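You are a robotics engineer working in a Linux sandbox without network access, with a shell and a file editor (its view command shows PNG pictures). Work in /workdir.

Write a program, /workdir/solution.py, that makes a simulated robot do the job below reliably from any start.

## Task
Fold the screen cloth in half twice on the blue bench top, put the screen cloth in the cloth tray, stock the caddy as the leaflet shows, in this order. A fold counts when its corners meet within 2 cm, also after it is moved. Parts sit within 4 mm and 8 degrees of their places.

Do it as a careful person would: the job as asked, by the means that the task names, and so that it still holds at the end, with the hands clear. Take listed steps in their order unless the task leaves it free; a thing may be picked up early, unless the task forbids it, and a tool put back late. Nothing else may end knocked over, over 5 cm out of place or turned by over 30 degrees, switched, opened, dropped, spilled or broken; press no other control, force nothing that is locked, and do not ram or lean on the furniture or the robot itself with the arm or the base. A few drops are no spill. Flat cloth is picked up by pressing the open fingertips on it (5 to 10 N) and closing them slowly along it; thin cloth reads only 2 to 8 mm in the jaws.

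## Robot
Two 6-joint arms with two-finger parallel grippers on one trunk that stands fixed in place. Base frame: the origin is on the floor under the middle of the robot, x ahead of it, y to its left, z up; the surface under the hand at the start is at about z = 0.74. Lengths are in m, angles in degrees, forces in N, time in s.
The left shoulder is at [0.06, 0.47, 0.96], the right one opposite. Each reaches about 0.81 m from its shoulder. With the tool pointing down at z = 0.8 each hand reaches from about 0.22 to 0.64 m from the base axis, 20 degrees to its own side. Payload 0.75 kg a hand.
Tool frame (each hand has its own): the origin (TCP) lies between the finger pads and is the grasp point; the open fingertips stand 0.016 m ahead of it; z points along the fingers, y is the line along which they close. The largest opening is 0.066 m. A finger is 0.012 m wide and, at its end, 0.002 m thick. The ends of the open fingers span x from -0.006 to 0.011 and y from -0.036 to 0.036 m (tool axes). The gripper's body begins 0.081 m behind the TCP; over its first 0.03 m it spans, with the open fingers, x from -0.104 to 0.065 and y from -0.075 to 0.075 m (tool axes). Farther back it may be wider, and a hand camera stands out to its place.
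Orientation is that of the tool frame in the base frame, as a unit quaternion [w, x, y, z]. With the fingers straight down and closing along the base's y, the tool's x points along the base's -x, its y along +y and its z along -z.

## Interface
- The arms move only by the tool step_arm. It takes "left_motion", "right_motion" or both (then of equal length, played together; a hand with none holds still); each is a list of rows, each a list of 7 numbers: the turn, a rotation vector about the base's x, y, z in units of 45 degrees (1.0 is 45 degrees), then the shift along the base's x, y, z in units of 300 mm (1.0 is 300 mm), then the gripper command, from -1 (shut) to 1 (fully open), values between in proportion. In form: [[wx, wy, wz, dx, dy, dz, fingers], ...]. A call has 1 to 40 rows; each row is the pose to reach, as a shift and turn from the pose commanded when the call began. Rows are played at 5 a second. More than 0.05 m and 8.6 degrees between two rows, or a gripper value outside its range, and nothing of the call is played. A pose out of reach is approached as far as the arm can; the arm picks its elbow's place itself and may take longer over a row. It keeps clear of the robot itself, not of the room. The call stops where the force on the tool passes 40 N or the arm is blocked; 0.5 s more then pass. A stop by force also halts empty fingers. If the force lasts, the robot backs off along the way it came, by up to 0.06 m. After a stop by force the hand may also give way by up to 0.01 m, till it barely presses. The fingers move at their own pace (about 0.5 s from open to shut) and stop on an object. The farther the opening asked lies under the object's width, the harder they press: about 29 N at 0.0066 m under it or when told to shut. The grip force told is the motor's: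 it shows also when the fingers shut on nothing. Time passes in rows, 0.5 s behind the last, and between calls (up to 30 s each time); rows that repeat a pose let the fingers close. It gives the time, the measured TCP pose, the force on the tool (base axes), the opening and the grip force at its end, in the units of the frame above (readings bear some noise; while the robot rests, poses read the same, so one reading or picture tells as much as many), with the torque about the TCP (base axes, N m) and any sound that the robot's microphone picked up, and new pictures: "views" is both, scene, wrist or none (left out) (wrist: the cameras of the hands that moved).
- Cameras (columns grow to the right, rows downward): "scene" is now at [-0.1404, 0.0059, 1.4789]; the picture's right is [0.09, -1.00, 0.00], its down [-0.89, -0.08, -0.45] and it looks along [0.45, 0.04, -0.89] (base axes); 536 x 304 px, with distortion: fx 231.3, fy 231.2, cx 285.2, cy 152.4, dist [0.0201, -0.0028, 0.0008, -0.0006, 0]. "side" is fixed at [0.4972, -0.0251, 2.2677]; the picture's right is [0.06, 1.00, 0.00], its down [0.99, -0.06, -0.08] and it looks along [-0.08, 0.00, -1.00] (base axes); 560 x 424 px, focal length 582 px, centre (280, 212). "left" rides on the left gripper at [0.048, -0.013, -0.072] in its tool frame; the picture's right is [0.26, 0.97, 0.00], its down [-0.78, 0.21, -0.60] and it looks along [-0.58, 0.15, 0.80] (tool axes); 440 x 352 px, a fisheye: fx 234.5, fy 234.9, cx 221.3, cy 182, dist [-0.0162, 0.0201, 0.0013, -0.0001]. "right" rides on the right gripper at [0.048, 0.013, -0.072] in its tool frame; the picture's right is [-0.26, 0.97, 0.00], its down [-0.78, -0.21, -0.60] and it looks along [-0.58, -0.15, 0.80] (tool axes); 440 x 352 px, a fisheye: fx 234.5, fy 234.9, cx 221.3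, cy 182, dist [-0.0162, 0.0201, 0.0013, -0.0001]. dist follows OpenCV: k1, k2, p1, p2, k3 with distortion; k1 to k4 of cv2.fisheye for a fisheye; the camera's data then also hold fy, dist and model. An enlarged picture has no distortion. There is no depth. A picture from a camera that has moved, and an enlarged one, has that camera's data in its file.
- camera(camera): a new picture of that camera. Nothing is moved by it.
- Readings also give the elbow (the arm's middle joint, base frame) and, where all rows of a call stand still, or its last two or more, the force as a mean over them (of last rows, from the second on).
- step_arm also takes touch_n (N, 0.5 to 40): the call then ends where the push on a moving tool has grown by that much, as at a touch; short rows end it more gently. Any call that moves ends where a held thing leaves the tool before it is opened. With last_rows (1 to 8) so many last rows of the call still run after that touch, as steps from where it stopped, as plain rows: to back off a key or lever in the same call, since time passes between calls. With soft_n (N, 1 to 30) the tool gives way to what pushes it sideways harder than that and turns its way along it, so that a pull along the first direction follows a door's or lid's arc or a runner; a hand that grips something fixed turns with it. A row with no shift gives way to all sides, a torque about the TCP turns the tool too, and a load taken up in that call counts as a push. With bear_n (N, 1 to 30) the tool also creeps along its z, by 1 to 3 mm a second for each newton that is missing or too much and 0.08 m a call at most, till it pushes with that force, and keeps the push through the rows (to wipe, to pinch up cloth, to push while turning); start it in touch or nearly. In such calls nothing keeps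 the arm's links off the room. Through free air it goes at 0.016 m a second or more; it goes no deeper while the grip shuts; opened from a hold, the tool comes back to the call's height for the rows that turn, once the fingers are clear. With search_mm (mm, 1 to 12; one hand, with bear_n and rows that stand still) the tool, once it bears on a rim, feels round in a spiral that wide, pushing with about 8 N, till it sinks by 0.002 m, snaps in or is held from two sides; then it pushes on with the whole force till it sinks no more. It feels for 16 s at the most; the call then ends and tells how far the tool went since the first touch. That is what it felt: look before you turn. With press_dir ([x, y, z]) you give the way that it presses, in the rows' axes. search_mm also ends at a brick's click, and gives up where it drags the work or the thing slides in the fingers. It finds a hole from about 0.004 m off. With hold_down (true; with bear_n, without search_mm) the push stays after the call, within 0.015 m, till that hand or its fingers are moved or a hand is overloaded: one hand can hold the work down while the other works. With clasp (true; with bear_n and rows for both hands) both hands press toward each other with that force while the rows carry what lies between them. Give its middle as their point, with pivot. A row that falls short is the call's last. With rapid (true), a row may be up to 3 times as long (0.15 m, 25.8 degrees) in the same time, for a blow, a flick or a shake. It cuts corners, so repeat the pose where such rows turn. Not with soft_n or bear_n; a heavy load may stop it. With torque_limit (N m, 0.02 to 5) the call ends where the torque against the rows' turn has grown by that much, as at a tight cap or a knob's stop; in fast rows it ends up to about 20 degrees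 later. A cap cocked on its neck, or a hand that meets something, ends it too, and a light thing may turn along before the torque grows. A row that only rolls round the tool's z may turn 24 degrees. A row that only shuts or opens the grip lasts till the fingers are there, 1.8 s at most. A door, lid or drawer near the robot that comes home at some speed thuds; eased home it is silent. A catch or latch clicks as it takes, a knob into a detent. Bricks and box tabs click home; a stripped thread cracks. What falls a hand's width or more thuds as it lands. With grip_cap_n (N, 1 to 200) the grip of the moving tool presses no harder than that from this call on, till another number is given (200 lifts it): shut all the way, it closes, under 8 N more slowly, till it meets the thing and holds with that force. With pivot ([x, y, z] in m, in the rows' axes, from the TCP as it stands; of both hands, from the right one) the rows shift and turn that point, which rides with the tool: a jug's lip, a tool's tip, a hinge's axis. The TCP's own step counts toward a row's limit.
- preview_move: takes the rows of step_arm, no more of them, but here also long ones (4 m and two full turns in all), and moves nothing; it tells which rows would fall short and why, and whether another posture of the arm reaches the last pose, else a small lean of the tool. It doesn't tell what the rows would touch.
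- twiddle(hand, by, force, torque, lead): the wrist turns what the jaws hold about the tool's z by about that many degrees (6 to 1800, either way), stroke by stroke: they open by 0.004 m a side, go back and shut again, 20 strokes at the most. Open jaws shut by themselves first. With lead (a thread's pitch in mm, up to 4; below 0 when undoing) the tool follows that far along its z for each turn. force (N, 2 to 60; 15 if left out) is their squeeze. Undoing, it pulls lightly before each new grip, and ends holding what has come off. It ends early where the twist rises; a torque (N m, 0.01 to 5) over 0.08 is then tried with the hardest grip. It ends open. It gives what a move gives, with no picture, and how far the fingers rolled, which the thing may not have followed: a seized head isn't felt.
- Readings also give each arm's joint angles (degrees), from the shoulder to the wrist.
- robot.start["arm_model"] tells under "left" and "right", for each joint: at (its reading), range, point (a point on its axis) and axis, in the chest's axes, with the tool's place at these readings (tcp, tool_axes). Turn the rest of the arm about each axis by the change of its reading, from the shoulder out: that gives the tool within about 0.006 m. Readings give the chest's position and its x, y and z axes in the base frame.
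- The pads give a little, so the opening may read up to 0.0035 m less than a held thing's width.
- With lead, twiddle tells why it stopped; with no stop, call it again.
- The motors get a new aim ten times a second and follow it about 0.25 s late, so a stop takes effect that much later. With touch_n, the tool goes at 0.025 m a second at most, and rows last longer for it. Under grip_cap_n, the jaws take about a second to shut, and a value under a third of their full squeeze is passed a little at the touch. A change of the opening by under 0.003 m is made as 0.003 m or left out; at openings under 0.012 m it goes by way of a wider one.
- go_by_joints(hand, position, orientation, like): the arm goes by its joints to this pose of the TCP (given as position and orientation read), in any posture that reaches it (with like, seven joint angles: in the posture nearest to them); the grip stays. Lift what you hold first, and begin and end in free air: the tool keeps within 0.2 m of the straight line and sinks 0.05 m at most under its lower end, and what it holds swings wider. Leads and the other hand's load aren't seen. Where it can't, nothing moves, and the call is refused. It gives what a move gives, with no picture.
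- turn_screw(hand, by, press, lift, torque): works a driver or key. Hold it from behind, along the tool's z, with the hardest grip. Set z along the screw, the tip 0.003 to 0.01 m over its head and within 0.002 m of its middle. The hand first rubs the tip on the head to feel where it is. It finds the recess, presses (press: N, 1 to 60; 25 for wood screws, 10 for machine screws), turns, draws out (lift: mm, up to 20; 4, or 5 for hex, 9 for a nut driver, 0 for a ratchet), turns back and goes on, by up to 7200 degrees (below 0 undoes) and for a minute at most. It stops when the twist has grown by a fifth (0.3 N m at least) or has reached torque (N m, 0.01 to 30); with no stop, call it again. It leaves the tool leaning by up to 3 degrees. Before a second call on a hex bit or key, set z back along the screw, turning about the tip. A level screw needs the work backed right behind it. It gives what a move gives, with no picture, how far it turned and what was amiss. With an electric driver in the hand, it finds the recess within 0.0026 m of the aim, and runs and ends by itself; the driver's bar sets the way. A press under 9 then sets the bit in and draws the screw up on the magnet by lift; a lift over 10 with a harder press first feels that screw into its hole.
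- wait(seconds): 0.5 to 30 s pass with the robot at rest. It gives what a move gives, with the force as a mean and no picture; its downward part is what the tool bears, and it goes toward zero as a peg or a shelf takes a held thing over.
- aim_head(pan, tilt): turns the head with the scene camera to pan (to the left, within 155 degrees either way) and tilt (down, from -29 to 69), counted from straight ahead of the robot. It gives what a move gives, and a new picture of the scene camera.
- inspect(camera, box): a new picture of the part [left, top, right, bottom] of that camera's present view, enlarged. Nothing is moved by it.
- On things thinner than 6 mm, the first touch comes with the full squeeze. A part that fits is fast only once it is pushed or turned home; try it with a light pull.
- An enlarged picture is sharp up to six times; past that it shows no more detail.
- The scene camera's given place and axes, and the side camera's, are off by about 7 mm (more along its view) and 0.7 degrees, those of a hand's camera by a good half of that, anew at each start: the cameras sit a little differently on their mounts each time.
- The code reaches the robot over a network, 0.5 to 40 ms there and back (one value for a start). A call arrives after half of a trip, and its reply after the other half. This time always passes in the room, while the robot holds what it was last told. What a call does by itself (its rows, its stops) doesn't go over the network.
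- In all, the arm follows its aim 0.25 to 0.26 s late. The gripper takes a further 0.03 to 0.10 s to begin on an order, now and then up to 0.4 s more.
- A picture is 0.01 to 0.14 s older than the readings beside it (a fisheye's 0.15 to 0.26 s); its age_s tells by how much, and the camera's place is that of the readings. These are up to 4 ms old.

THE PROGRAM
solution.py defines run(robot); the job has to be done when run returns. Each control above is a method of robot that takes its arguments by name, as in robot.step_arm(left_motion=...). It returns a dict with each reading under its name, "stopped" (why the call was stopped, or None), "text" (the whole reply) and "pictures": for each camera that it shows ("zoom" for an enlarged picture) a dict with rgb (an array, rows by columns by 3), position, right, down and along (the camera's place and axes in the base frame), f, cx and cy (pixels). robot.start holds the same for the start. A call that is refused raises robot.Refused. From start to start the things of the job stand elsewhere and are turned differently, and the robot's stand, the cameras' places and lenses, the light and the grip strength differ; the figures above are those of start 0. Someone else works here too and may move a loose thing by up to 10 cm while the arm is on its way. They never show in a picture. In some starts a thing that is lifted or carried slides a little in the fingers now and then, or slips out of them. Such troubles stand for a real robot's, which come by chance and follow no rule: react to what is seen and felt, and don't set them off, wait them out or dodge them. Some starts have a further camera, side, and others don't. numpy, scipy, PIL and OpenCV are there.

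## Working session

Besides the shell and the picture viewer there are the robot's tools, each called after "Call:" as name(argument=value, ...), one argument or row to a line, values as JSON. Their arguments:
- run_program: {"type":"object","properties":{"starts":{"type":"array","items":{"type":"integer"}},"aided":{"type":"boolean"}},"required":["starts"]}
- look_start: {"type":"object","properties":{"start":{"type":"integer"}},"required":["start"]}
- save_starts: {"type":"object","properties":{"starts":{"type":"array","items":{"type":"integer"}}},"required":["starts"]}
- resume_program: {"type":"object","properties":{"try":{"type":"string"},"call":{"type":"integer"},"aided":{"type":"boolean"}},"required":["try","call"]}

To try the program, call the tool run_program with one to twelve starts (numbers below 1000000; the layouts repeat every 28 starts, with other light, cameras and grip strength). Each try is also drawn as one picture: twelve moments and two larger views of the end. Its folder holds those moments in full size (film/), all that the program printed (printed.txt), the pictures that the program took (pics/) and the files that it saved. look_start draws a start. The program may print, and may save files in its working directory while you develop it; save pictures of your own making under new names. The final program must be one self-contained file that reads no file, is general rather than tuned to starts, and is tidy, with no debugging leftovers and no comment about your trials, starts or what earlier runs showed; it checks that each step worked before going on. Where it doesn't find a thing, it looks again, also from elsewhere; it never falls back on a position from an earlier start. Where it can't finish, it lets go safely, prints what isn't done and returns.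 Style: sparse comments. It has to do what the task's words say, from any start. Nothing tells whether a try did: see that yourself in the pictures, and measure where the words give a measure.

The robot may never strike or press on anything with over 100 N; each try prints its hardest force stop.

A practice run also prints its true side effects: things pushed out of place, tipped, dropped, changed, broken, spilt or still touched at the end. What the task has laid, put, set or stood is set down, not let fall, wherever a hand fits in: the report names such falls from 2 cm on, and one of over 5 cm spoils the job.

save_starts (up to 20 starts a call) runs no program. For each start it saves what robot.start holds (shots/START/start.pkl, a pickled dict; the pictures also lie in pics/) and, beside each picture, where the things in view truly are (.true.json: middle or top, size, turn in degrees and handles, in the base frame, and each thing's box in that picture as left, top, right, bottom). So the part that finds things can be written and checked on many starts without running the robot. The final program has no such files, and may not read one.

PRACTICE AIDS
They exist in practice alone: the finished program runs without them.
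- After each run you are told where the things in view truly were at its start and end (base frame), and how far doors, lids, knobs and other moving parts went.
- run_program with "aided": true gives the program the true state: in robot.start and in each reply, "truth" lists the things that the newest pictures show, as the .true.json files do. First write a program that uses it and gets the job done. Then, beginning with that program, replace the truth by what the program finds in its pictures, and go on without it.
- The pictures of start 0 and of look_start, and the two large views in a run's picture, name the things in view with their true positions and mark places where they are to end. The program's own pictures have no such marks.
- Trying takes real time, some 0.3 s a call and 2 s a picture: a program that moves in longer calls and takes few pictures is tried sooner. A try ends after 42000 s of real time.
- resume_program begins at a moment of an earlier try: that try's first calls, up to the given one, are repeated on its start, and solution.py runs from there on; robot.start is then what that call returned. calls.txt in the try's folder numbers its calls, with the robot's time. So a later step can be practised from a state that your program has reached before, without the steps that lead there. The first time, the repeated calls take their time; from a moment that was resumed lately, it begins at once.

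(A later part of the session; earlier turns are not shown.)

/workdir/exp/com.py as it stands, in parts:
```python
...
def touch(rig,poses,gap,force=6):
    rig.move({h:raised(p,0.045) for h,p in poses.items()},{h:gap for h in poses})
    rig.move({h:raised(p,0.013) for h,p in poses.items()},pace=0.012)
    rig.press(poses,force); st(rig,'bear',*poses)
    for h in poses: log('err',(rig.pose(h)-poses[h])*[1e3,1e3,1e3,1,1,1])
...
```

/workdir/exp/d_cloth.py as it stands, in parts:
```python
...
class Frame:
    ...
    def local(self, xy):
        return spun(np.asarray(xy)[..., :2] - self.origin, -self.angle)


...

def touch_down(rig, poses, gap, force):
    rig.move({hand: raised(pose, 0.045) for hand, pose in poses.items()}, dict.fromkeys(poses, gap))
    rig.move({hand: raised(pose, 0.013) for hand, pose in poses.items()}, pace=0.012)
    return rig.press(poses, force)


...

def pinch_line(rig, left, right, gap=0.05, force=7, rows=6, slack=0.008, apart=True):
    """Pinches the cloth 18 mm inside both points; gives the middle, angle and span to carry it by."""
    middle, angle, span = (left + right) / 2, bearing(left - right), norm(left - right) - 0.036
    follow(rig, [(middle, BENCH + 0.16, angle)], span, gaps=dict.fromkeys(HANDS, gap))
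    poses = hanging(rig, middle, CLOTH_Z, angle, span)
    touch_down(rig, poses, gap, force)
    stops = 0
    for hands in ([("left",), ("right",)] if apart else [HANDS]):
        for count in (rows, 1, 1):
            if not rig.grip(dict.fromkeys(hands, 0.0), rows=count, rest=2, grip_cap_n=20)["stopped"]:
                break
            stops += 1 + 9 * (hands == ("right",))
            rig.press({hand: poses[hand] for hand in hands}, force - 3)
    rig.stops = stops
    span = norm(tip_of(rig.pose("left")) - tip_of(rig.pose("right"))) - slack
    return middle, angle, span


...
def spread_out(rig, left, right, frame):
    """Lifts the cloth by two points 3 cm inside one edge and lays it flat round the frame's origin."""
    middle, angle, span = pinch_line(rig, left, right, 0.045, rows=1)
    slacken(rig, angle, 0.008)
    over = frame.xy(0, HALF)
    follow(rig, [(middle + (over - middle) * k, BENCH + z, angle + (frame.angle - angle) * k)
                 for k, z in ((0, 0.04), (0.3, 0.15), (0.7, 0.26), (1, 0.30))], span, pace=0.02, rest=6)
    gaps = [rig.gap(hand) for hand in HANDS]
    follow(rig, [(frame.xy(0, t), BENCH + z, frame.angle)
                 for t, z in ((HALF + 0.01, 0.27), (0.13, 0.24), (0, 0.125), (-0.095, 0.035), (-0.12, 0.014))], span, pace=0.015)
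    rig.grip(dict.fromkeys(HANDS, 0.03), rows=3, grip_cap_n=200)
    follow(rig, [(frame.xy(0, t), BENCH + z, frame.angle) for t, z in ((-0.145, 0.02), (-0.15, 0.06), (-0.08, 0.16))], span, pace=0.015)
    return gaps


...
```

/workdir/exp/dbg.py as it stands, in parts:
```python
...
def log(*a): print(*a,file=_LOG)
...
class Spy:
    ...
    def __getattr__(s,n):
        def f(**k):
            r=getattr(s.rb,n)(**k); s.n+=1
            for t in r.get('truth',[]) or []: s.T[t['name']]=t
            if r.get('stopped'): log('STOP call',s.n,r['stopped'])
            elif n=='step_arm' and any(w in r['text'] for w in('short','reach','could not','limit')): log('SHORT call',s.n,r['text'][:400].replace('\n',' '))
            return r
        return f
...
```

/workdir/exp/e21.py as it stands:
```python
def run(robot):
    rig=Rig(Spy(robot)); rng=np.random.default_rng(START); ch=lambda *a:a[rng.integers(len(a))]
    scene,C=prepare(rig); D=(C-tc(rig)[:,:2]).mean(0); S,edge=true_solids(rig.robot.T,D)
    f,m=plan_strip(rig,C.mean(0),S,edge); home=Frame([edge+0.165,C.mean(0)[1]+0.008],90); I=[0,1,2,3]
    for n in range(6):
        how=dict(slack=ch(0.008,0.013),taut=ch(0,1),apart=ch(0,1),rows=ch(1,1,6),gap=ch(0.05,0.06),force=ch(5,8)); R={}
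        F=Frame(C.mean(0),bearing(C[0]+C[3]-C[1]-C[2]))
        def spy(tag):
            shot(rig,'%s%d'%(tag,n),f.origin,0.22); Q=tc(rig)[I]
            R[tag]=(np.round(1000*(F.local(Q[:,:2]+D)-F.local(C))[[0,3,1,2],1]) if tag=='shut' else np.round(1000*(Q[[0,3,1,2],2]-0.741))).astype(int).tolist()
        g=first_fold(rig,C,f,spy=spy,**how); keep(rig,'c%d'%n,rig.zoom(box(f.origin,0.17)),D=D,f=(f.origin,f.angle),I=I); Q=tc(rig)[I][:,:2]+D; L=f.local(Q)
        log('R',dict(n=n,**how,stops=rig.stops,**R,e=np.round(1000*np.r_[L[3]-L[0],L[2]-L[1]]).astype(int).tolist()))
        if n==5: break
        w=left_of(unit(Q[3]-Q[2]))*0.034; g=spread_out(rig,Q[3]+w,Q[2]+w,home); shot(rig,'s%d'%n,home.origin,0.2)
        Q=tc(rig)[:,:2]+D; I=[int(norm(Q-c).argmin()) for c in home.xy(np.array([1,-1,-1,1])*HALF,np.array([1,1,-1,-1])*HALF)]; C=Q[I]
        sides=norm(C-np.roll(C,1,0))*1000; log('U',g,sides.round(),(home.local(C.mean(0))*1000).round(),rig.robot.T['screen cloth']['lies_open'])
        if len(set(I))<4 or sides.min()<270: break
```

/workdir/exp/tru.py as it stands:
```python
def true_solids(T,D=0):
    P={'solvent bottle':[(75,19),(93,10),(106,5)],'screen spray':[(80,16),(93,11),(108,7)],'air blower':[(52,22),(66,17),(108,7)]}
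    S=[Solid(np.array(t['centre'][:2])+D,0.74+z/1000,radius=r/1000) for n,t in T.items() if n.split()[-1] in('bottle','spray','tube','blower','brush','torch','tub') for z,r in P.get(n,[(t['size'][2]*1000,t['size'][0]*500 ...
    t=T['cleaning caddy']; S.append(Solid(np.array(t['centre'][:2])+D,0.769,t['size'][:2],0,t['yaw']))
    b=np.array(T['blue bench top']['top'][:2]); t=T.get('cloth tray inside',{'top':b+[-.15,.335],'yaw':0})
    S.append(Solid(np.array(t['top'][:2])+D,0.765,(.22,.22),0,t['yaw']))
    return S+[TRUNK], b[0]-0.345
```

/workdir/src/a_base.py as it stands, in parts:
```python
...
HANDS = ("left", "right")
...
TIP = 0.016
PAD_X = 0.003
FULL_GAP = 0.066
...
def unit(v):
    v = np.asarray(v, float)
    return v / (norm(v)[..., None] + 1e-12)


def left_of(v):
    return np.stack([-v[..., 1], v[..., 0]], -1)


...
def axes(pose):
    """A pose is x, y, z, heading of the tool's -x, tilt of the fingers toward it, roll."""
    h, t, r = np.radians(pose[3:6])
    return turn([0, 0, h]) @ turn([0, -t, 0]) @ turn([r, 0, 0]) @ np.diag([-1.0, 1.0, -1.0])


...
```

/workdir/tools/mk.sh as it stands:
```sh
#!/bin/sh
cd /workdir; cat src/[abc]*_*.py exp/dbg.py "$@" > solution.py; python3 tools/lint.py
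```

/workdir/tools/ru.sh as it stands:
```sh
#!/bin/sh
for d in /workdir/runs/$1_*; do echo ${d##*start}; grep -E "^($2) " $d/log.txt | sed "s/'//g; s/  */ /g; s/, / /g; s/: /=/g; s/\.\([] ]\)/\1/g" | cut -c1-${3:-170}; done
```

Call:
run_program(
  starts=[29,31,37,54,55,47],
  aided=true,
)

```text
start 29: the program ran to its end; ended at 83 s after 39 calls; force stops 0; side effects: none; picture: runs/027_start29/film.png
truly, at the start (base frame, m): screen cloth middle [0.454, 0.068, 0.741], its own corners [[0.282, 0.191, 0.741], [0.33, -0.103, 0.741], [0.624, -0.05, 0.742], [0.576, 0.234, 0.741]], 100% lying open; blue bench top top [0.585, 0.025, 0.74], turned -90.0 degrees; cloth tray inside top [0.435, 0.36, 0.744], turned -90.0 degrees; cleaning caddy middle [0.59, -0.249, 0.754], turned -90.0 degrees; solvent bottle middle [0.393, -0.485, 0.793], turned -72.0 degrees; screen spray middle [0.276, -0.143, 0.794], turned -8.0 degrees; finger cot tube middle [0.443, -0.179, 0.775], turned 6.0 degrees; air blower middle [0.414, -0.249, 0.794], turned -133.0 degrees; swab tube middle [0.472, -0.348, 0.783], turned 159.0 degrees; lens brush middle [0.32, -0.318, 0.78], turned 58.0 degrees; inspection torch middle [0.305, -0.407, 0.782], turned 4.0 degrees; sticker tub middle [0.323, -0.252, 0.769], turned -159.0 degrees; cloth tray middle [0.435, 0.36, 0.752], turned -90.0 degrees; leaflet middle [0.777, -0.223, 0.873], turned -90.0 degrees
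truly, at the end (base frame, m): screen cloth middle [0.466, 0.064, 0.749], its own corners [[0.388, 0.102, 0.741], [0.527, -0.052, 0.741], [0.559, -0.065, 0.741], [0.474, 0.207, 0.741]], 48% lying open; blue bench top top [0.585, 0.025, 0.74], turned -90.0 degrees; cloth tray inside top [0.435, 0.36, 0.744], turned -90.0 degrees; cleaning caddy middle [0.59, -0.249, 0.754], turned -90.0 degrees; solvent bottle middle [0.393, -0.485, 0.793], turned -72.0 degrees; screen spray middle [0.276, -0.143, 0.794], turned -8.0 degrees; finger cot tube middle [0.443, -0.179, 0.775], turned 6.0 degrees; air blower middle [0.414, -0.249, 0.794], turned -133.0 degrees; swab tube middle [0.472, -0.348, 0.783], turned 159.0 degrees; lens brush middle [0.32, -0.318, 0.78], turned 58.0 degrees; inspection torch middle [0.305, -0.407, 0.782], turned 4.0 degrees; sticker tub middle [0.323, -0.252, 0.769], turned -159.0 degrees; cloth tray middle [0.435, 0.36, 0.752], turned -90.0 degrees; leaflet middle [0.777, -0.223, 0.873], turned -90.0 degrees; pack of surface wipes middle [0.855, 0.225, 0.766], turned -93.0 degrees

start 31: the program ran to its end; ended at 82 s after 39 calls; force stops 0; side effects: none; picture: runs/027_start31/film.png
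truly, at the start (base frame, m): screen cloth middle [0.457, 0.018, 0.741], its own corners [[0.303, 0.163, 0.741], [0.311, -0.135, 0.741], [0.61, -0.122, 0.742], [0.6, 0.167, 0.741]], 100% lying open; blue bench top top [0.585, -0.025, 0.74], turned -90.0 degrees; cloth tray inside top [0.435, 0.31, 0.744], turned -90.0 degrees; cleaning caddy middle [0.546, -0.325, 0.754], turned -91.0 degrees; solvent bottle middle [0.39, -0.497, 0.793], turned -140.0 degrees; screen spray middle [0.364, -0.224, 0.794], turned -172.0 degrees; finger cot tube middle [0.261, -0.328, 0.775], turned -76.0 degrees; air blower middle [0.297, -0.207, 0.794], turned 120.0 degrees; swab tube middle [0.43, -0.283, 0.783], turned -7.0 degrees; lens brush middle [0.446, -0.42, 0.78], turned -14.0 degrees; inspection torch middle [0.323, -0.293, 0.782], turned -31.0 degrees; sticker tub middle [0.348, -0.408, 0.769], turned 25.0 degrees; cloth tray middle [0.435, 0.31, 0.752], turned -90.0 degrees
truly, at the end (base frame, m): screen cloth middle [0.419, 0.024, 0.742], its own corners [[0.271, 0.167, 0.741], [0.285, -0.13, 0.744], [0.511, -0.118, 0.741], [0.527, 0.171, 0.741]], 88% lying open; blue bench top top [0.585, -0.025, 0.74], turned -90.0 degrees; cloth tray inside top [0.435, 0.31, 0.744], turned -90.0 degrees; cleaning caddy middle [0.546, -0.325, 0.754], turned -91.0 degrees; solvent bottle middle [0.39, -0.497, 0.793], turned -140.0 degrees; screen spray middle [0.364, -0.224, 0.794], turned -172.0 degrees; finger cot tube middle [0.261, -0.328, 0.775], turned -76.0 degrees; air blower middle [0.297, -0.207, 0.794], turned 120.0 degrees; swab tube middle [0.43, -0.283, 0.783], turned -7.0 degrees; lens brush middle [0.446, -0.42, 0.78], turned -14.0 degrees; inspection torch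 middle [0.323, -0.293, 0.782], turned -31.0 degrees; sticker tub middle [0.348, -0.408, 0.769], turned 25.0 degrees; cloth tray middle [0.435, 0.31, 0.752], turned -90.0 degrees; leaflet middle [0.792, -0.257, 0.873], turned -87.0 degrees; pack of surface wipes middle [0.855, 0.175, 0.766], turned -93.0 degrees

start 37: the program ran to its end; ended at 84 s after 39 calls; force stops 0; side effects: none; picture: runs/027_start37/film.png
truly, at the start (base frame, m): screen cloth middle [0.484, 0.059, 0.741], its own corners [[0.342, 0.216, 0.741], [0.327, -0.082, 0.741], [0.625, -0.092, 0.742], [0.638, 0.196, 0.741]], 100% lying open; blue bench top top [0.585, 0.025, 0.74], turned -90.0 degrees; cloth tray inside top [0.435, 0.36, 0.744], turned -90.0 degrees; cleaning caddy middle [0.507, -0.409, 0.754], turned -89.0 degrees; solvent bottle middle [0.352, -0.357, 0.793], turned -1.0 degrees; screen spray middle [0.339, -0.222, 0.794], turned 50.0 degrees; finger cot tube middle [0.291, -0.343, 0.775], turned -10.0 degrees; air blower middle [0.602, -0.226, 0.794], turned 103.0 degrees; swab tube middle [0.274, -0.485, 0.783], turned -42.0 degrees; lens brush middle [0.284, -0.113, 0.78], turned 97.0 degrees; inspection torch middle [0.351, -0.512, 0.782], turned 6.0 degrees; sticker tub middle [0.36, -0.142, 0.769], turned -89.0 degrees; leaflet middle [0.771, -0.227, 0.873], turned -97.0 degrees
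truly, at the end (base frame, m): screen cloth middle [0.475, 0.055, 0.748], its own corners [[0.415, 0.107, 0.741], [0.536, -0.067, 0.741], [0.557, -0.083, 0.743], [0.491, 0.207, 0.741]], 47% lying open; blue bench top top [0.585, 0.025, 0.74], turned -90.0 degrees; cloth tray inside top [0.435, 0.36, 0.744], turned -90.0 degrees; cleaning caddy middle [0.507, -0.409, 0.754], turned -89.0 degrees; solvent bottle middle [0.352, -0.357, 0.793], turned -1.0 degrees; screen spray middle [0.339, -0.222, 0.794], turned 50.0 degrees; finger cot tube middle [0.291, -0.343, 0.775], turned -10.0 degrees; air blower middle [0.602, -0.226, 0.794], turned 103.0 degrees; swab tube middle [0.274, -0.485, 0.783], turned -42.0 degrees; lens brush middle [0.284, -0.113, 0.78], turned 97.0 degrees; inspection torch middle [0.351, -0.512, 0.782], turned 6.0 degrees; sticker tub middle [0.36, -0.142, 0.769], turned -89.0 degrees; cloth tray middle [0.435, 0.36, 0.752], turned -90.0 degrees; leaflet middle [0.771, -0.227, 0.873], turned -97.0 degrees; pack of surface wipes middle [0.855, 0.225, 0.766], turned -93.0 degrees

start 54: the program ran to its end; ended at 78 s after 40 calls; force stops 0; side effects: cs cloth is still touched; picture: runs/027_start54/film.png
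truly, at the start (base frame, m): screen cloth middle [0.482, 0.06, 0.741], its own corners [[0.323, 0.198, 0.741], [0.343, -0.098, 0.741], [0.64, -0.073, 0.742], [0.619, 0.214, 0.741]], 100% lying open; blue bench top top [0.635, 0.025, 0.74], turned -90.0 degrees; cloth tray inside top [0.485, 0.36, 0.744], turned -90.0 degrees; cleaning caddy middle [0.604, -0.38, 0.754], turned 75.0 degrees; solvent bottle middle [0.412, -0.305, 0.793], turned 83.0 degrees; screen spray middle [0.472, -0.381, 0.794], turned 127.0 degrees; finger cot tube middle [0.458, -0.194, 0.775], turned 31.0 degrees; air blower middle [0.422, -0.475, 0.794], turned -167.0 degrees; swab tube middle [0.301, -0.421, 0.783], turned -62.0 degrees; lens brush middle [0.645, -0.109, 0.78], turned 153.0 degrees; inspection torch middle [0.476, -0.254, 0.782], turned -149.0 degrees; sticker tub middle [0.372, -0.154, 0.769], turned 71.0 degrees; cloth tray middle [0.485, 0.36, 0.752], turned -90.0 degrees
truly, at the end (base frame, m): screen cloth middle [0.428, -0.008, 0.748], its own corners [[0.407, 0.123, 0.741], [0.372, -0.135, 0.767], [0.555, -0.065, 0.741], [0.361, -0.07, 0.741]], 48% lying open; blue bench top top [0.635, 0.025, 0.74], turned -90.0 degrees; cloth tray inside top [0.485, 0.36, 0.744], turned -90.0 degrees; cleaning caddy middle [0.604, -0.38, 0.754], turned 75.0 degrees; solvent bottle middle [0.412, -0.305, 0.793], turned 83.0 degrees; screen spray middle [0.472, -0.381, 0.794], turned 127.0 degrees; finger cot tube middle [0.458, -0.194, 0.775], turned 31.0 degrees; air blower middle [0.422, -0.475, 0.794], turned -167.0 degrees; swab tube middle [0.301, -0.421, 0.783], turned -62.0 degrees; lens brush middle [0.645, -0.109, 0.78], turned 153.0 degrees; inspection torch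 middle [0.476, -0.254, 0.782], turned -149.0 degrees; sticker tub middle [0.372, -0.154, 0.769], turned 71.0 degrees; cloth tray middle [0.485, 0.36, 0.752], turned -90.0 degrees; leaflet middle [0.85, -0.25, 0.873], turned -88.0 degrees; pack of surface wipes middle [0.905, 0.225, 0.766], turned -93.0 degrees; box of nitrile gloves middle [0.895, 0.495, 0.773], turned -88.0 degrees

start 55: the program ran to its end; ended at 88 s after 43 calls; force stops 0; side effects: none; picture: runs/027_start55/film.png
truly, at the start (base frame, m): screen cloth middle [0.394, 0.067, 0.741], its own corners [[0.219, 0.186, 0.741], [0.274, -0.107, 0.741], [0.567, -0.047, 0.742], [0.512, 0.236, 0.741]], 100% lying open; blue bench top top [0.535, 0.025, 0.74], turned -90.0 degrees; cloth tray inside top [0.385, 0.36, 0.744], turned -90.0 degrees; cleaning caddy middle [0.486, -0.272, 0.754], turned -84.0 degrees; solvent bottle middle [0.353, -0.366, 0.793], turned -72.0 degrees; screen spray middle [0.224, -0.494, 0.794], turned -83.0 degrees; finger cot tube middle [0.303, -0.444, 0.775], turned 75.0 degrees; air blower middle [0.4, -0.517, 0.794], turned 96.0 degrees; swab tube middle [0.355, -0.255, 0.783], turned -151.0 degrees; lens brush middle [0.351, -0.315, 0.78], turned 90.0 degrees; inspection torch middle [0.328, -0.171, 0.782], turned 86.0 degrees; sticker tub middle [0.22, -0.246, 0.769], turned -54.0 degrees; leaflet middle [0.713, -0.184, 0.873], turned -84.0 degrees; cloth tray middle [0.385, 0.36, 0.752], turned -90.0 degrees
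truly, at the end (base frame, m): screen cloth middle [0.37, 0.079, 0.742], its own corners [[0.229, 0.232, 0.741], [0.228, -0.063, 0.742], [0.482, -0.072, 0.741], [0.439, 0.217, 0.741]], 87% lying open; blue bench top top [0.535, 0.025, 0.74], turned -90.0 degrees; cloth tray inside top [0.385, 0.36, 0.744], turned -90.0 degrees; cleaning caddy middle [0.486, -0.272, 0.754], turned -84.0 degrees; solvent bottle middle [0.353, -0.366, 0.793], turned -72.0 degrees; screen spray middle [0.224, -0.494, 0.794], turned -83.0 degrees; finger cot tube middle [0.303, -0.444, 0.775], turned 75.0 degrees; air blower middle [0.4, -0.517, 0.794], turned 96.0 degrees; swab tube middle [0.355, -0.255, 0.783], turned -151.0 degrees; lens brush middle [0.351, -0.315, 0.78], turned 90.0 degrees; inspection torch middle [0.328, -0.171, 0.782], turned 86.0 degrees; sticker tub middle [0.22, -0.246, 0.769], turned -54.0 degrees; cloth tray middle [0.385, 0.36, 0.752], turned -90.0 degrees; leaflet middle [0.713, -0.184, 0.873], turned -84.0 degrees; pack of surface wipes middle [0.805, 0.225, 0.766], turned -93.0 degrees

start 47: the program ran to its end; ended at 88 s after 39 calls; force stops 0; side effects: none; picture: runs/027_start47/film.png
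truly, at the start (base frame, m): screen cloth middle [0.407, 0.12, 0.741], its own corners [[0.243, 0.253, 0.741], [0.273, -0.043, 0.741], [0.57, -0.008, 0.742], [0.539, 0.279, 0.741]], 100% lying open; blue bench top top [0.585, 0.075, 0.74], turned -90.0 degrees; cloth tray inside top [0.435, 0.41, 0.744], turned -90.0 degrees; cleaning caddy middle [0.554, -0.308, 0.754], turned -65.0 degrees; solvent bottle middle [0.398, -0.307, 0.793], turned 50.0 degrees; screen spray middle [0.264, -0.337, 0.794], turned -171.0 degrees; finger cot tube middle [0.329, -0.388, 0.775], turned 166.0 degrees; air blower middle [0.293, -0.264, 0.794], turned 148.0 degrees; swab tube middle [0.291, -0.1, 0.783], turned -156.0 degrees; lens brush middle [0.447, -0.135, 0.78], turned -152.0 degrees; inspection torch middle [0.368, -0.442, 0.782], turned 43.0 degrees; sticker tub middle [0.385, -0.114, 0.769], turned -142.0 degrees; cloth tray middle [0.435, 0.41, 0.752], turned -90.0 degrees
truly, at the end (base frame, m): screen cloth middle [0.463, 0.141, 0.748], its own corners [[0.524, 0.262, 0.741], [0.358, 0.092, 0.741], [0.531, -0.016, 0.741], [0.543, 0.272, 0.743]], 51% lying open; blue bench top top [0.585, 0.075, 0.74], turned -90.0 degrees; cloth tray inside top [0.435, 0.41, 0.744], turned -90.0 degrees; cleaning caddy middle [0.554, -0.308, 0.754], turned -65.0 degrees; solvent bottle middle [0.398, -0.307, 0.793], turned 50.0 degrees; screen spray middle [0.264, -0.337, 0.794], turned -171.0 degrees; finger cot tube middle [0.329, -0.388, 0.775], turned 166.0 degrees; air blower middle [0.293, -0.264, 0.794], turned 148.0 degrees; swab tube middle [0.291, -0.1, 0.783], turned -156.0 degrees; lens brush middle [0.447, -0.135, 0.78], turned -152.0 degrees; inspection torch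 middle [0.368, -0.442, 0.782], turned 43.0 degrees; sticker tub middle [0.385, -0.114, 0.769], turned -142.0 degrees; cloth tray middle [0.435, 0.41, 0.752], turned -90.0 degrees; leaflet middle [0.774, -0.225, 0.873], turned -90.0 degrees; pack of surface wipes middle [0.855, 0.275, 0.766], turned -93.0 degrees
```

```bash
cd /workdir; tools/ru.sh 027 'R|U|SHORT'
```

```text
29
R {n=0 slack=0.013 taut=0 apart=1 rows=1 gap=0.05 force=8 stops=0 shut=[-37 10 -16 20] hang=[64 19 48 53] e=[-17 -47 -17 -1]}
U [0.0023 0.0042] [136 0 239 285] [ 10 -47] 0.48
31
R {n=0 slack=0.013 taut=1 apart=0 rows=1 gap=0.06 force=8 stops=0 shut=[-35 17 -27 17] hang=[71 51 65 35] e=[0 -33 2 -32]}
U [0.0024 0.0024] [256 297 226 289] [-4 11] 0.88
37
R {n=0 slack=0.008 taut=1 apart=1 rows=1 gap=0.05 force=5 stops=0 shut=[-23 11 -21 14] hang=[69 35 42 44] e=[-16 -42 -16 -3]}
U [0.0024 0.0039] [126 0 237 297] [ 17 -60] 0.47
47
R {n=0 slack=0.008 taut=1 apart=1 rows=6 gap=0.05 force=5 stops=0 shut=[-15 17 -25 13] hang=[39 43 73 36] e=[12 -4 13 -36]}
U [0.0038 0.0027] [258 0 204 288] [-18 -42] 0.51
54
R {n=0 slack=0.008 taut=0 apart=0 rows=1 gap=0.06 force=5 stops=0 shut=[-26 20 -24 36] hang=[82 29 68 77] e=[-23 -56 -22 -11]}
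SHORT call 39 time_s=77.6 left_position=[0.571 0.2005 0.7558] left_orientation=[0.015 0.694 0.719 -0.033] left_force=[12.6 -7.7 -1.0] left_ft_torque=[0.22 0.29 0.01] left
U [0.0 0.0023] [ 0 198 194 239] [-41 30] 0.48
55
R {n=0 slack=0.013 taut=1 apart=1 rows=6 gap=0.05 force=5 stops=10 shut=[-20 12 -21 17] hang=[59 28 58 64] e=[-16 -39 -14 -5]}
U [0.0022 0.0025] [211 295 254 292] [ 4 16] 0.87
```

```bash
cd /workdir
grep -h SHORT runs/027_start54/log.txt | cut -c380-; python - <<'E'
s=open('exp/dbg.py').read()
s=s.replace("r['text'][:400].replace('\\n',' ')","[l[:200] for l in r['text'].split('\\n') if any(w in l for w in('short','reach','could not','limit'))][0][-200:]").replace("l[:200] for l in r['text'].split('\\n')","l[max(0,max(l.find(w) for w in('short','reach','limit'))-100):][:200] for l in r['text'].split('\\n')")
open('exp/dbg.py','w').write(s)
s=open('exp/d_cloth.py').read()
s=s.replace('''def pinch_line(rig, left, right, gap=0.05, force=7, rows=6, slack=0.008, apart=True):''','''def felt_roll(rig, poses):
    """By how much each hand is rolled without its readings knowing, from the heights at which its fingers touch."""
    found = {hand: [] for hand in poses}
    for roll in (3, -3):
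        rolled = {hand: pose + [0, 0, 0.002, 0, 0, roll] for hand, pose in poses.items()}
        touch_down(rig, rolled, FULL_GAP, 5)
        for hand in poses:
            pose = rig.pose(hand)
            lowest = min((pose[:3] + axes(pose) @ [PAD_X, y, TIP])[2] for y in (-FULL_GAP / 2, FULL_GAP / 2))
            found[hand].append((lowest, rig.reading[hand + "_force"][2]))
    return found


def pinch_line(rig, left, right, gap=0.05, force=7, rows=6, slack=0.008, apart=True, comp=None):''')
s=s.replace('''    touch_down(rig, poses, gap, force)
    stops = 0''','''    if comp is not None:
        found = felt_roll(rig, poses)
        rig.eps = {h: np.degrees((v[0][0] - v[1][0]) / FULL_GAP) for h, v in found.items()}
        log("E", {h[0]: [round(rig.eps[h], 1), round(v[0][0] * 1000 - 741, 1), v[0][1], v[1][1]] for h, v in found.items()})
        poses = {h: p - [0, 0, 0, 0, 0, comp * rig.eps[h]] for h, p in poses.items()}
    touch_down(rig, poses, gap, force)
    rig.touched = {h: rig.pose(h) for h in HANDS}
    stops = 0''')
s=s.replace("pinch_line(rig, left, right, 0.045, rows=1)","pinch_line(rig, left, right, 0.038, force=4, apart=False)")
s=s.replace("(-0.12, 0.014))","(-0.115, 0.014))").replace("((-0.145, 0.02), (-0.15, 0.06), (-0.08, 0.16))","((-0.125, 0.03), (-0.11, 0.08), (-0.06, 0.16))")
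open('exp/d_cloth.py','w').write(s)
s=open('exp/e21.py').read()
s=s.replace("how=dict(slack=ch(0.008,0.013),taut=ch(0,1),apart=ch(0,1),rows=ch(1,1,6),gap=ch(0.05,0.06),force=ch(5,8))","how=dict(slack=0.01,apart=ch(0,1),gap=ch(0.033,0.04),force=ch(5,9),comp=ch(0,1))")
s=s.replace("*0.034","*0.03").replace("sides.min()<270","sides[1]<290 or sides.min()<190")
s=s.replace("        if len(set(I))<4","        w=-left_of(unit(C[0]-C[1]))*0.298; C=np.array([C[0],C[1],C[1]+w,C[0]+w])\n        if len(set(I))<4")
s=s.replace("stops=rig.stops,","stops=rig.stops,t=[(round(1000*F.local(p)[1]),round(p[5],1)) for p in rig.touched.values()],").replace("log('R',dict(n=n","log('R',str(dict(n=n").replace(".tolist()))\n        if n==5",".tolist())).replace('np.float64',''))\n        if n==5")
open('exp/e21.py','w').write(s)
E
sed -i 's/; s\/\\\.\\(/; s\/np.float64\/\/g; s\/\\.\\(/' tools/ru.sh; cat tools/ru.sh; tools/mk.sh exp/d_cloth.py exp/tru.py exp/com0.py exp/e21.py
```

```text
: [-0.224, 0.676, -0.665, -0.226] r
#!/bin/sh
for d in /workdir/runs/$1_*; do echo ${d##*start}; grep -E "^($2) " $d/log.txt | sed "s/'//g; s/  */ /g; s/, / /g; s/: /=/g; s/np.float64//g; s/\.\([] ]\)/\1/g" | cut -c1-${3:-170}; done
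```

Call:
run_program(
  starts=[29,31,37,54,55,47],
  aided=true,
)

```text
start 29: the program ran to its end; ended at 90 s after 46 calls; force stops 0; side effects: none; picture: runs/028_start29/film.png
truly, at the start (base frame, m): screen cloth middle [0.454, 0.068, 0.741], its own corners [[0.282, 0.191, 0.741], [0.33, -0.103, 0.741], [0.624, -0.05, 0.742], [0.576, 0.234, 0.741]], 100% lying open; blue bench top top [0.585, 0.025, 0.74], turned -90.0 degrees; cloth tray inside top [0.435, 0.36, 0.744], turned -90.0 degrees; cleaning caddy middle [0.59, -0.249, 0.754], turned -90.0 degrees; solvent bottle middle [0.393, -0.485, 0.793], turned -72.0 degrees; screen spray middle [0.276, -0.143, 0.794], turned -8.0 degrees; finger cot tube middle [0.443, -0.179, 0.775], turned 6.0 degrees; air blower middle [0.414, -0.249, 0.794], turned -133.0 degrees; swab tube middle [0.472, -0.348, 0.783], turned 159.0 degrees; lens brush middle [0.32, -0.318, 0.78], turned 58.0 degrees; inspection torch middle [0.305, -0.407, 0.782], turned 4.0 degrees; sticker tub middle [0.323, -0.252, 0.769], turned -159.0 degrees; cloth tray middle [0.435, 0.36, 0.752], turned -90.0 degrees; leaflet middle [0.777, -0.223, 0.873], turned -90.0 degrees
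truly, at the end (base frame, m): screen cloth middle [0.364, -0.003, 0.753], its own corners [[0.35, 0.048, 0.741], [0.389, -0.037, 0.741], [0.535, -0.065, 0.741], [0.307, -0.039, 0.741]], 32% lying open; blue bench top top [0.585, 0.025, 0.74], turned -90.0 degrees; cloth tray inside top [0.435, 0.36, 0.744], turned -90.0 degrees; cleaning caddy middle [0.59, -0.249, 0.754], turned -90.0 degrees; solvent bottle middle [0.393, -0.485, 0.793], turned -72.0 degrees; screen spray middle [0.276, -0.143, 0.794], turned -8.0 degrees; finger cot tube middle [0.443, -0.179, 0.775], turned 6.0 degrees; air blower middle [0.414, -0.249, 0.794], turned -133.0 degrees; swab tube middle [0.472, -0.348, 0.783], turned 159.0 degrees; lens brush middle [0.32, -0.318, 0.78], turned 58.0 degrees; inspection torch middle [0.305, -0.407, 0.782], turned 4.0 degrees; sticker tub middle [0.323, -0.252, 0.769], turned -159.0 degrees; cloth tray middle [0.435, 0.36, 0.752], turned -90.0 degrees; leaflet middle [0.777, -0.223, 0.873], turned -90.0 degrees; pack of surface wipes middle [0.855, 0.225, 0.766], turned -93.0 degrees

start 31: the program ran to its end; ended at 406 s after 235 calls; force stops 0; side effects: none; picture: runs/028_start31/film.png
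truly, at the start (base frame, m): screen cloth middle [0.457, 0.018, 0.741], its own corners [[0.303, 0.163, 0.741], [0.311, -0.135, 0.741], [0.61, -0.122, 0.742], [0.6, 0.167, 0.741]], 100% lying open; blue bench top top [0.585, -0.025, 0.74], turned -90.0 degrees; cloth tray inside top [0.435, 0.31, 0.744], turned -90.0 degrees; cleaning caddy middle [0.546, -0.325, 0.754], turned -91.0 degrees; solvent bottle middle [0.39, -0.497, 0.793], turned -140.0 degrees; screen spray middle [0.364, -0.224, 0.794], turned -172.0 degrees; finger cot tube middle [0.261, -0.328, 0.775], turned -76.0 degrees; air blower middle [0.297, -0.207, 0.794], turned 120.0 degrees; swab tube middle [0.43, -0.283, 0.783], turned -7.0 degrees; lens brush middle [0.446, -0.42, 0.78], turned -14.0 degrees; inspection torch middle [0.323, -0.293, 0.782], turned -31.0 degrees; sticker tub middle [0.348, -0.408, 0.769], turned 25.0 degrees; cloth tray middle [0.435, 0.31, 0.752], turned -90.0 degrees
truly, at the end (base frame, m): screen cloth middle [0.346, 0.031, 0.742], its own corners [[0.457, 0.152, 0.741], [0.36, -0.127, 0.741], [0.365, -0.135, 0.742], [0.461, 0.148, 0.741]], 52% lying open; blue bench top top [0.585, -0.025, 0.74], turned -90.0 degrees; cloth tray inside top [0.435, 0.31, 0.744], turned -90.0 degrees; cleaning caddy middle [0.546, -0.325, 0.754], turned -91.0 degrees; solvent bottle middle [0.39, -0.497, 0.793], turned -140.0 degrees; screen spray middle [0.364, -0.224, 0.794], turned -172.0 degrees; finger cot tube middle [0.261, -0.328, 0.775], turned -76.0 degrees; air blower middle [0.297, -0.207, 0.794], turned 120.0 degrees; swab tube middle [0.43, -0.283, 0.783], turned -7.0 degrees; lens brush middle [0.446, -0.42, 0.78], turned -14.0 degrees; inspection torch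 middle [0.323, -0.293, 0.782], turned -31.0 degrees; sticker tub middle [0.348, -0.408, 0.769], turned 25.0 degrees; cloth tray middle [0.435, 0.31, 0.752], turned -90.0 degrees

start 37: the program ran to its end; ended at 414 s after 237 calls; force stops 0; side effects: none; picture: runs/028_start37/film.png
truly, at the start (base frame, m): screen cloth middle [0.484, 0.059, 0.741], its own corners [[0.342, 0.216, 0.741], [0.327, -0.082, 0.741], [0.625, -0.092, 0.742], [0.638, 0.196, 0.741]], 100% lying open; blue bench top top [0.585, 0.025, 0.74], turned -90.0 degrees; cloth tray inside top [0.435, 0.36, 0.744], turned -90.0 degrees; cleaning caddy middle [0.507, -0.409, 0.754], turned -89.0 degrees; solvent bottle middle [0.352, -0.357, 0.793], turned -1.0 degrees; screen spray middle [0.339, -0.222, 0.794], turned 50.0 degrees; finger cot tube middle [0.291, -0.343, 0.775], turned -10.0 degrees; air blower middle [0.602, -0.226, 0.794], turned 103.0 degrees; swab tube middle [0.274, -0.485, 0.783], turned -42.0 degrees; lens brush middle [0.284, -0.113, 0.78], turned 97.0 degrees; inspection torch middle [0.351, -0.512, 0.782], turned 6.0 degrees; sticker tub middle [0.36, -0.142, 0.769], turned -89.0 degrees; leaflet middle [0.771, -0.227, 0.873], turned -97.0 degrees
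truly, at the end (base frame, m): screen cloth middle [0.394, 0.066, 0.742], its own corners [[0.491, 0.195, 0.741], [0.421, -0.093, 0.741], [0.429, -0.097, 0.741], [0.498, 0.194, 0.741]], 50% lying open; blue bench top top [0.585, 0.025, 0.74], turned -90.0 degrees; cloth tray inside top [0.435, 0.36, 0.744], turned -90.0 degrees; cleaning caddy middle [0.507, -0.409, 0.754], turned -89.0 degrees; solvent bottle middle [0.352, -0.357, 0.793], turned -1.0 degrees; screen spray middle [0.339, -0.222, 0.794], turned 50.0 degrees; finger cot tube middle [0.291, -0.343, 0.775], turned -10.0 degrees; air blower middle [0.602, -0.226, 0.794], turned 103.0 degrees; swab tube middle [0.274, -0.485, 0.783], turned -42.0 degrees; lens brush middle [0.284, -0.113, 0.78], turned 97.0 degrees; inspection torch middle [0.351, -0.512, 0.782], turned 6.0 degrees; sticker tub middle [0.36, -0.142, 0.769], turned -89.0 degrees; cloth tray middle [0.435, 0.36, 0.752], turned -90.0 degrees

start 54: the program ran to its end; ended at 102 s after 54 calls; force stops 2, the hardest at 40 N; side effects: none; picture: runs/028_start54/film.png
truly, at the start (base frame, m): screen cloth middle [0.482, 0.06, 0.741], its own corners [[0.323, 0.198, 0.741], [0.343, -0.098, 0.741], [0.64, -0.073, 0.742], [0.619, 0.214, 0.741]], 100% lying open; blue bench top top [0.635, 0.025, 0.74], turned -90.0 degrees; cloth tray inside top [0.485, 0.36, 0.744], turned -90.0 degrees; cleaning caddy middle [0.604, -0.38, 0.754], turned 75.0 degrees; solvent bottle middle [0.412, -0.305, 0.793], turned 83.0 degrees; screen spray middle [0.472, -0.381, 0.794], turned 127.0 degrees; finger cot tube middle [0.458, -0.194, 0.775], turned 31.0 degrees; air blower middle [0.422, -0.475, 0.794], turned -167.0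 degrees; swab tube middle [0.301, -0.421, 0.783], turned -62.0 degrees; lens brush middle [0.645, -0.109, 0.78], turned 153.0 degrees; inspection torch middle [0.476, -0.254, 0.782], turned -149.0 degrees; sticker tub middle [0.372, -0.154, 0.769], turned 71.0 degrees; cloth tray middle [0.485, 0.36, 0.752], turned -90.0 degrees
truly, at the end (base frame, m): screen cloth middle [0.333, 0.143, 0.765], its own corners [[0.276, 0.207, 0.732], [0.376, 0.103, 0.741], [0.398, 0.101, 0.741], [0.289, 0.213, 0.741]], 20% lying open; blue bench top top [0.635, 0.025, 0.74], turned -90.0 degrees; cloth tray inside top [0.485, 0.36, 0.744], turned -90.0 degrees; cleaning caddy middle [0.604, -0.38, 0.754], turned 75.0 degrees; solvent bottle middle [0.412, -0.305, 0.793], turned 83.0 degrees; screen spray middle [0.472, -0.381, 0.794], turned 127.0 degrees; finger cot tube middle [0.458, -0.194, 0.775], turned 31.0 degrees; air blower middle [0.422, -0.475, 0.794], turned -167.0 degrees; swab tube middle [0.301, -0.421, 0.783], turned -62.0 degrees; lens brush middle [0.645, -0.109, 0.78], turned 153.0 degrees; inspection torch middle [0.476, -0.254, 0.782], turned -149.0 degrees; sticker tub middle [0.372, -0.154, 0.769], turned 71.0 degrees; cloth tray middle [0.485, 0.36, 0.752], turned -90.0 degrees; leaflet middle [0.85, -0.25, 0.873], turned -88.0 degrees; pack of surface wipes middle [0.905, 0.225, 0.766], turned -93.0 degrees

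start 55: the program ran to its end; ended at 97 s after 49 calls; force stops 0; side effects: none; picture: runs/028_start55/film.png
truly, at the start (base frame, m): screen cloth middle [0.394, 0.067, 0.741], its own corners [[0.219, 0.186, 0.741], [0.274, -0.107, 0.741], [0.567, -0.047, 0.742], [0.512, 0.236, 0.741]], 100% lying open; blue bench top top [0.535, 0.025, 0.74], turned -90.0 degrees; cloth tray inside top [0.385, 0.36, 0.744], turned -90.0 degrees; cleaning caddy middle [0.486, -0.272, 0.754], turned -84.0 degrees; solvent bottle middle [0.353, -0.366, 0.793], turned -72.0 degrees; screen spray middle [0.224, -0.494, 0.794], turned -83.0 degrees; finger cot tube middle [0.303, -0.444, 0.775], turned 75.0 degrees; air blower middle [0.4, -0.517, 0.794], turned 96.0 degrees; swab tube middle [0.355, -0.255, 0.783], turned -151.0 degrees; lens brush middle [0.351, -0.315, 0.78], turned 90.0 degrees; inspection torch middle [0.328, -0.171, 0.782], turned 86.0 degrees; sticker tub middle [0.22, -0.246, 0.769], turned -54.0 degrees; leaflet middle [0.713, -0.184, 0.873], turned -84.0 degrees; cloth tray middle [0.385, 0.36, 0.752], turned -90.0 degrees
truly, at the end (base frame, m): screen cloth middle [0.314, -0.01, 0.756], its own corners [[0.322, 0.053, 0.741], [0.224, -0.057, 0.775], [0.479, -0.072, 0.741], [0.285, -0.074, 0.743]], 31% lying open; blue bench top top [0.535, 0.025, 0.74], turned -90.0 degrees; cloth tray inside top [0.385, 0.36, 0.744], turned -90.0 degrees; cleaning caddy middle [0.486, -0.272, 0.754], turned -84.0 degrees; solvent bottle middle [0.353, -0.366, 0.793], turned -72.0 degrees; screen spray middle [0.224, -0.494, 0.794], turned -83.0 degrees; finger cot tube middle [0.303, -0.444, 0.775], turned 75.0 degrees; air blower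 middle [0.4, -0.517, 0.794], turned 96.0 degrees; swab tube middle [0.355, -0.255, 0.783], turned -151.0 degrees; lens brush middle [0.351, -0.315, 0.78], turned 90.0 degrees; inspection torch middle [0.328, -0.171, 0.782], turned 86.0 degrees; sticker tub middle [0.22, -0.246, 0.769], turned -54.0 degrees; cloth tray middle [0.385, 0.36, 0.752], turned -90.0 degrees; leaflet middle [0.713, -0.184, 0.873], turned -84.0 degrees; pack of surface wipes middle [0.805, 0.225, 0.766], turned -93.0 degrees

start 47: the program ran to its end; ended at 177 s after 86 calls; force stops 0; side effects: none; picture: runs/028_start47/film.png
truly, at the start (base frame, m): screen cloth middle [0.407, 0.12, 0.741], its own corners [[0.243, 0.253, 0.741], [0.273, -0.043, 0.741], [0.57, -0.008, 0.742], [0.539, 0.279, 0.741]], 100% lying open; blue bench top top [0.585, 0.075, 0.74], turned -90.0 degrees; cloth tray inside top [0.435, 0.41, 0.744], turned -90.0 degrees; cleaning caddy middle [0.554, -0.308, 0.754], turned -65.0 degrees; solvent bottle middle [0.398, -0.307, 0.793], turned 50.0 degrees; screen spray middle [0.264, -0.337, 0.794], turned -171.0 degrees; finger cot tube middle [0.329, -0.388, 0.775], turned 166.0 degrees; air blower middle [0.293, -0.264, 0.794], turned 148.0 degrees; swab tube middle [0.291, -0.1, 0.783], turned -156.0 degrees; lens brush middle [0.447, -0.135, 0.78], turned -152.0 degrees; inspection torch middle [0.368, -0.442, 0.782], turned 43.0 degrees; sticker tub middle [0.385, -0.114, 0.769], turned -142.0 degrees; cloth tray middle [0.435, 0.41, 0.752], turned -90.0 degrees
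truly, at the end (base frame, m): screen cloth middle [0.351, 0.014, 0.754], its own corners [[0.314, 0.061, 0.741], [0.341, 0.051, 0.741], [0.544, -0.006, 0.741], [0.293, 0.031, 0.77]], 33% lying open; blue bench top top [0.585, 0.075, 0.74], turned -90.0 degrees; cloth tray inside top [0.435, 0.41, 0.744], turned -90.0 degrees; cleaning caddy middle [0.554, -0.308, 0.754], turned -65.0 degrees; solvent bottle middle [0.398, -0.307, 0.793], turned 50.0 degrees; screen spray middle [0.264, -0.337, 0.794], turned -171.0 degrees; finger cot tube middle [0.329, -0.388, 0.775], turned 166.0 degrees; air blower middle [0.293, -0.264, 0.794], turned 148.0 degrees; swab tube middle [0.291, -0.1, 0.783], turned -156.0 degrees; lens brush middle [0.447, -0.135, 0.78], turned -152.0 degrees; inspection torch middle [0.368, -0.442, 0.782], turned 43.0 degrees; sticker tub middle [0.385, -0.114, 0.769], turned -142.0 degrees; cloth tray middle [0.435, 0.41, 0.752], turned -90.0 degrees; leaflet middle [0.774, -0.225, 0.873], turned -90.0 degrees; pack of surface wipes middle [0.855, 0.275, 0.766], turned -93.0 degrees
```

```bash
cd /workdir; tools/ru.sh 028 'R|U|SHORT|E' 200 | sed 's/slack=0.01 //'
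```

```text
29
E {l=[(1.4) (6.6) 21.0 16.3] r=[(-0.6) (1.9) 12.8 9.7]}
R {n=0 apart=1 gap=0.033 force=9 comp=1 stops=0 t=[(1 (-0.9)) (-2 (0.4))] shut=[-18 12 -32 21] hang=[50 18 71 62] e=[-9 -35 -9 -19]}
U [0.0 0.0023] [ 0 97 229 217] [-78 20] 0.32
31
E {l=[(0.0) (-0.6) 15.3 9.6] r=[(-0.2) (0.1) 10.8 10.7]}
R {n=0 apart=1 gap=0.04 force=5 comp=0 stops=0 t=[(0 (0.3)) (-5 (-0.6))] shut=[-13 20 -25 10] hang=[55 58 48 48] e=[-4 -4 -1 -3]}
U [0.0024 0.0024] [262 296 256 293] [ 2 15] 0.88
E {l=[(0.3) (0.1) 9.7 8.8] r=[(-0.2) (0.5) 8.7 8.3]}
R {n=1 apart=1 gap=0.04 force=5 comp=0 stops=0 t=[(0 (-0.0)) (-5 (-0.3))] shut=[-16 31 -24 41] hang=[50 53 47 49] e=[-4 -9 -6 -1]}
U [0.0024 0.0024] [271 295 252 292] [-0 15] 0.88
E {l=[(0.4) (0.2) 11.3 9.3] r=[(-0.3) (0.4) 9.0 10.0]}
R {n=2 apart=0 gap=0.04 force=9 comp=0 stops=0 t=[(2 (0.2)) (-5 (-0.4))] shut=[-14 24 -27 41] hang=[51 56 48 49] e=[-2 -6 -5 -3]}
U [0.0024 0.0024] [254 295 256 290] [ 1 17] 0.9
E {l=[(0.1) (-0.1) 10.8 12.7] r=[(-0.2) (0.3) 10.7 9.7]}
R {n=3 apart=0 gap=0.033 force=9 comp=0 stops=0 t=[(1 (0.2)) (-2 (-0.4))] shut=[-15 52 -24 41] hang=[47 54 47 47] e=[-3 -5 -7 -2]}
U [0.0024 0.0024] [254 295 242 290] [-6 5] 0.87
E {l=[(0.2) (0.2) 8.8 11.0] r=[(-0.4) (0.0) 9.9 9.2]}
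R {n=4 apart=1 gap=0.04 force=9 comp=0 stops=0 t=[(-1 (-0.1)) (-2 (-0.3))] shut=[-19 49 -26 55] hang=[51 58 48 50] e=[-5 -11 -6 -5]}
U [0.0024 0.0024] [245 294 243 296] [ 2 21] 0.9
E {l=[(0.5) (0.2) 9.2 10.8] r=[(-0.3) (0.3) 10.0 14.1]}
R {n=5 apart=0 gap=0.04 force=9 comp=1 stops=0 t=[(1 (-0.2)) (-5 (-0.1))] shut=[-15 57 -25 61] hang=[51 57 47 49] e=[-2 -5 -6 -7]}
37
E {l=[(0.3) (-0.2) 11.4 9.6] r=[(-0.3) (-0.3) 9.1 10.1]}
R {n=0 apart=0 gap=0.04 force=9 comp=1 stops=0 t=[(-2 (0.3)) (0 (0.2))] shut=[-15 19 -31 10] hang=[54 61 72 36] e=[11 -3 13 -37]}
U [0.0022 0.0018] [273 297 278 290] [ 2 -3] 0.96
E {l=[(0.1) (-0.1) 11.4 10.2] r=[(-0.2) (0.3) 9.0 13.0]}
R {n=1 apart=0 gap=0.033 force=9 comp=1 stops=0 t=[(3 (0.4)) (0 (0.0))] shut=[-12 28 -30 17] hang=[44 51 62 36] e=[13 -3 17 -34]}
U [0.0025 0.0016] [242 296 293 286] [ 3 -4] 0.89
E {l=[(0.3) (-0.1) 10.8 9.9] r=[(0.0) (0.4) 11.7 12.7]}
R {n=2 apart=0 gap=0.033 force=9 comp=0 stops=0 t=[(2 (0.4)) (-2 (-0.3))] shut=[-17 57 -47 15] hang=[47 51 70 43] e=[10 -6 7 -24]}
U [0.0025 0.0025] [253 293 261 295] [-4 13] 0.9
E {l=[(0.2) (0.1) 9.6 8.7] r=[(-0.2) (0.3) 10.0 9.6]}
R {n=3 apart=1 gap=0.04 force=5 comp=0 stops=0 t=[(2 (0.1)) (-5 (-0.3))] shut=[-15 58 -27 43] hang=[49 50 58 62] e=[1 -8 -2 -7]}
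U [0.0025 0.0025] [251 295 255 294] [-2 17] 0.9
E {l=[(0.2) (-0.0) 13.2 9.3] r=[(-0.0) (0.5) 8.9 13.4]}
R {n=4 apart=0 gap=0.033 force=9 comp=0 stops=0 t=[(3 (0.3)) (0 (-0.4))] shut=[-14 51 -23 47] hang=[47 52 48 52] e=[0 -4 -1 -8]}
U [0.0025 0.0025] [262 292 255 295] [-3 13] 0.91
E {l=[(0.2) (-0.0) 11.6 10.8] r=[(0.0) (0.6) 8.9 11.5]}
R {n=5 apart=1 gap=0.04 force=9 comp=1 stops=0 t=[(-1 (0.2)) (-6 (-0.3))] shut=[-17 54 -26 46] hang=[48 54 46 50] e=[1 -7 -2 -9]}
47
E {l=[(-0.2) (-0.1) 17.3 8.8] r=[(0.1) (1.3) 12.2 10.5]}
R {n=0 apart=0 gap=0.04 force=9 comp=1 stops=0 t=[(0 (0.5)) (-3 (-0.7))] shut=[-8 25 -32 5] hang=[40 43 77 37] e=[14 -3 16 -41]}
U [0.0024 0.0024] [241 297 267 284] [-3 17] 0.91
E {l=[(-0.1) (-0.0) 16.0 10.0] r=[(0.4) (1.5) 10.6 11.5]}
R {n=1 apart=0 gap=0.033 force=5 comp=0 stops=0 t=[(-1 (0.5)) (1 (-0.1))] shut=[-15 62 -31 31] hang=[40 45 72 39] e=[12 -6 14 -40]}
U [0.0 0.0024] [240 37 254 0] [-108 -17] 0.33
54
E {l=[(-0.6) (-1.0) 14.3 10.6] r=[(0.1) (-0.9) 10.0 9.5]}
R {n=0 apart=0 gap=0.033 force=5 comp=1 stops=0 t=[(1 (0.8)) (-4 (0.0))] shut=[0 10 -38 4] hang=[0 0 62 38] e=[23 -245 -9 -24]}
SHORT call 44 f reach approached as far as the arm can=row 1 (row 1=joint 2 at its end (1 is at the shoulder); short by 0.008 m and 0.0 degrees)
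SHORT call 45 f reach approached as far as the arm can=row 1 (row 1=joint 2 at its end (1 is at the shoulder); short by 0.008 m and 0.0 degrees)
U [0.0023 0.0] [156 140 22 0] [61 95] 0.2
55
E {l=[(0.1) (2.0) 20.9 15.0] r=[(-0.1) (-1.0) 12.5 11.1]}
R {n=0 apart=1 gap=0.04 force=9 comp=1 stops=0 t=[(0 (0.3)) (-6 (-0.2))] shut=[-10 25 -30 6] hang=[44 42 58 56] e=[-4 -3 -1 -4]}
U [0.0 0.0025] [ 0 147 255 201] [-81 24] 0.31
```

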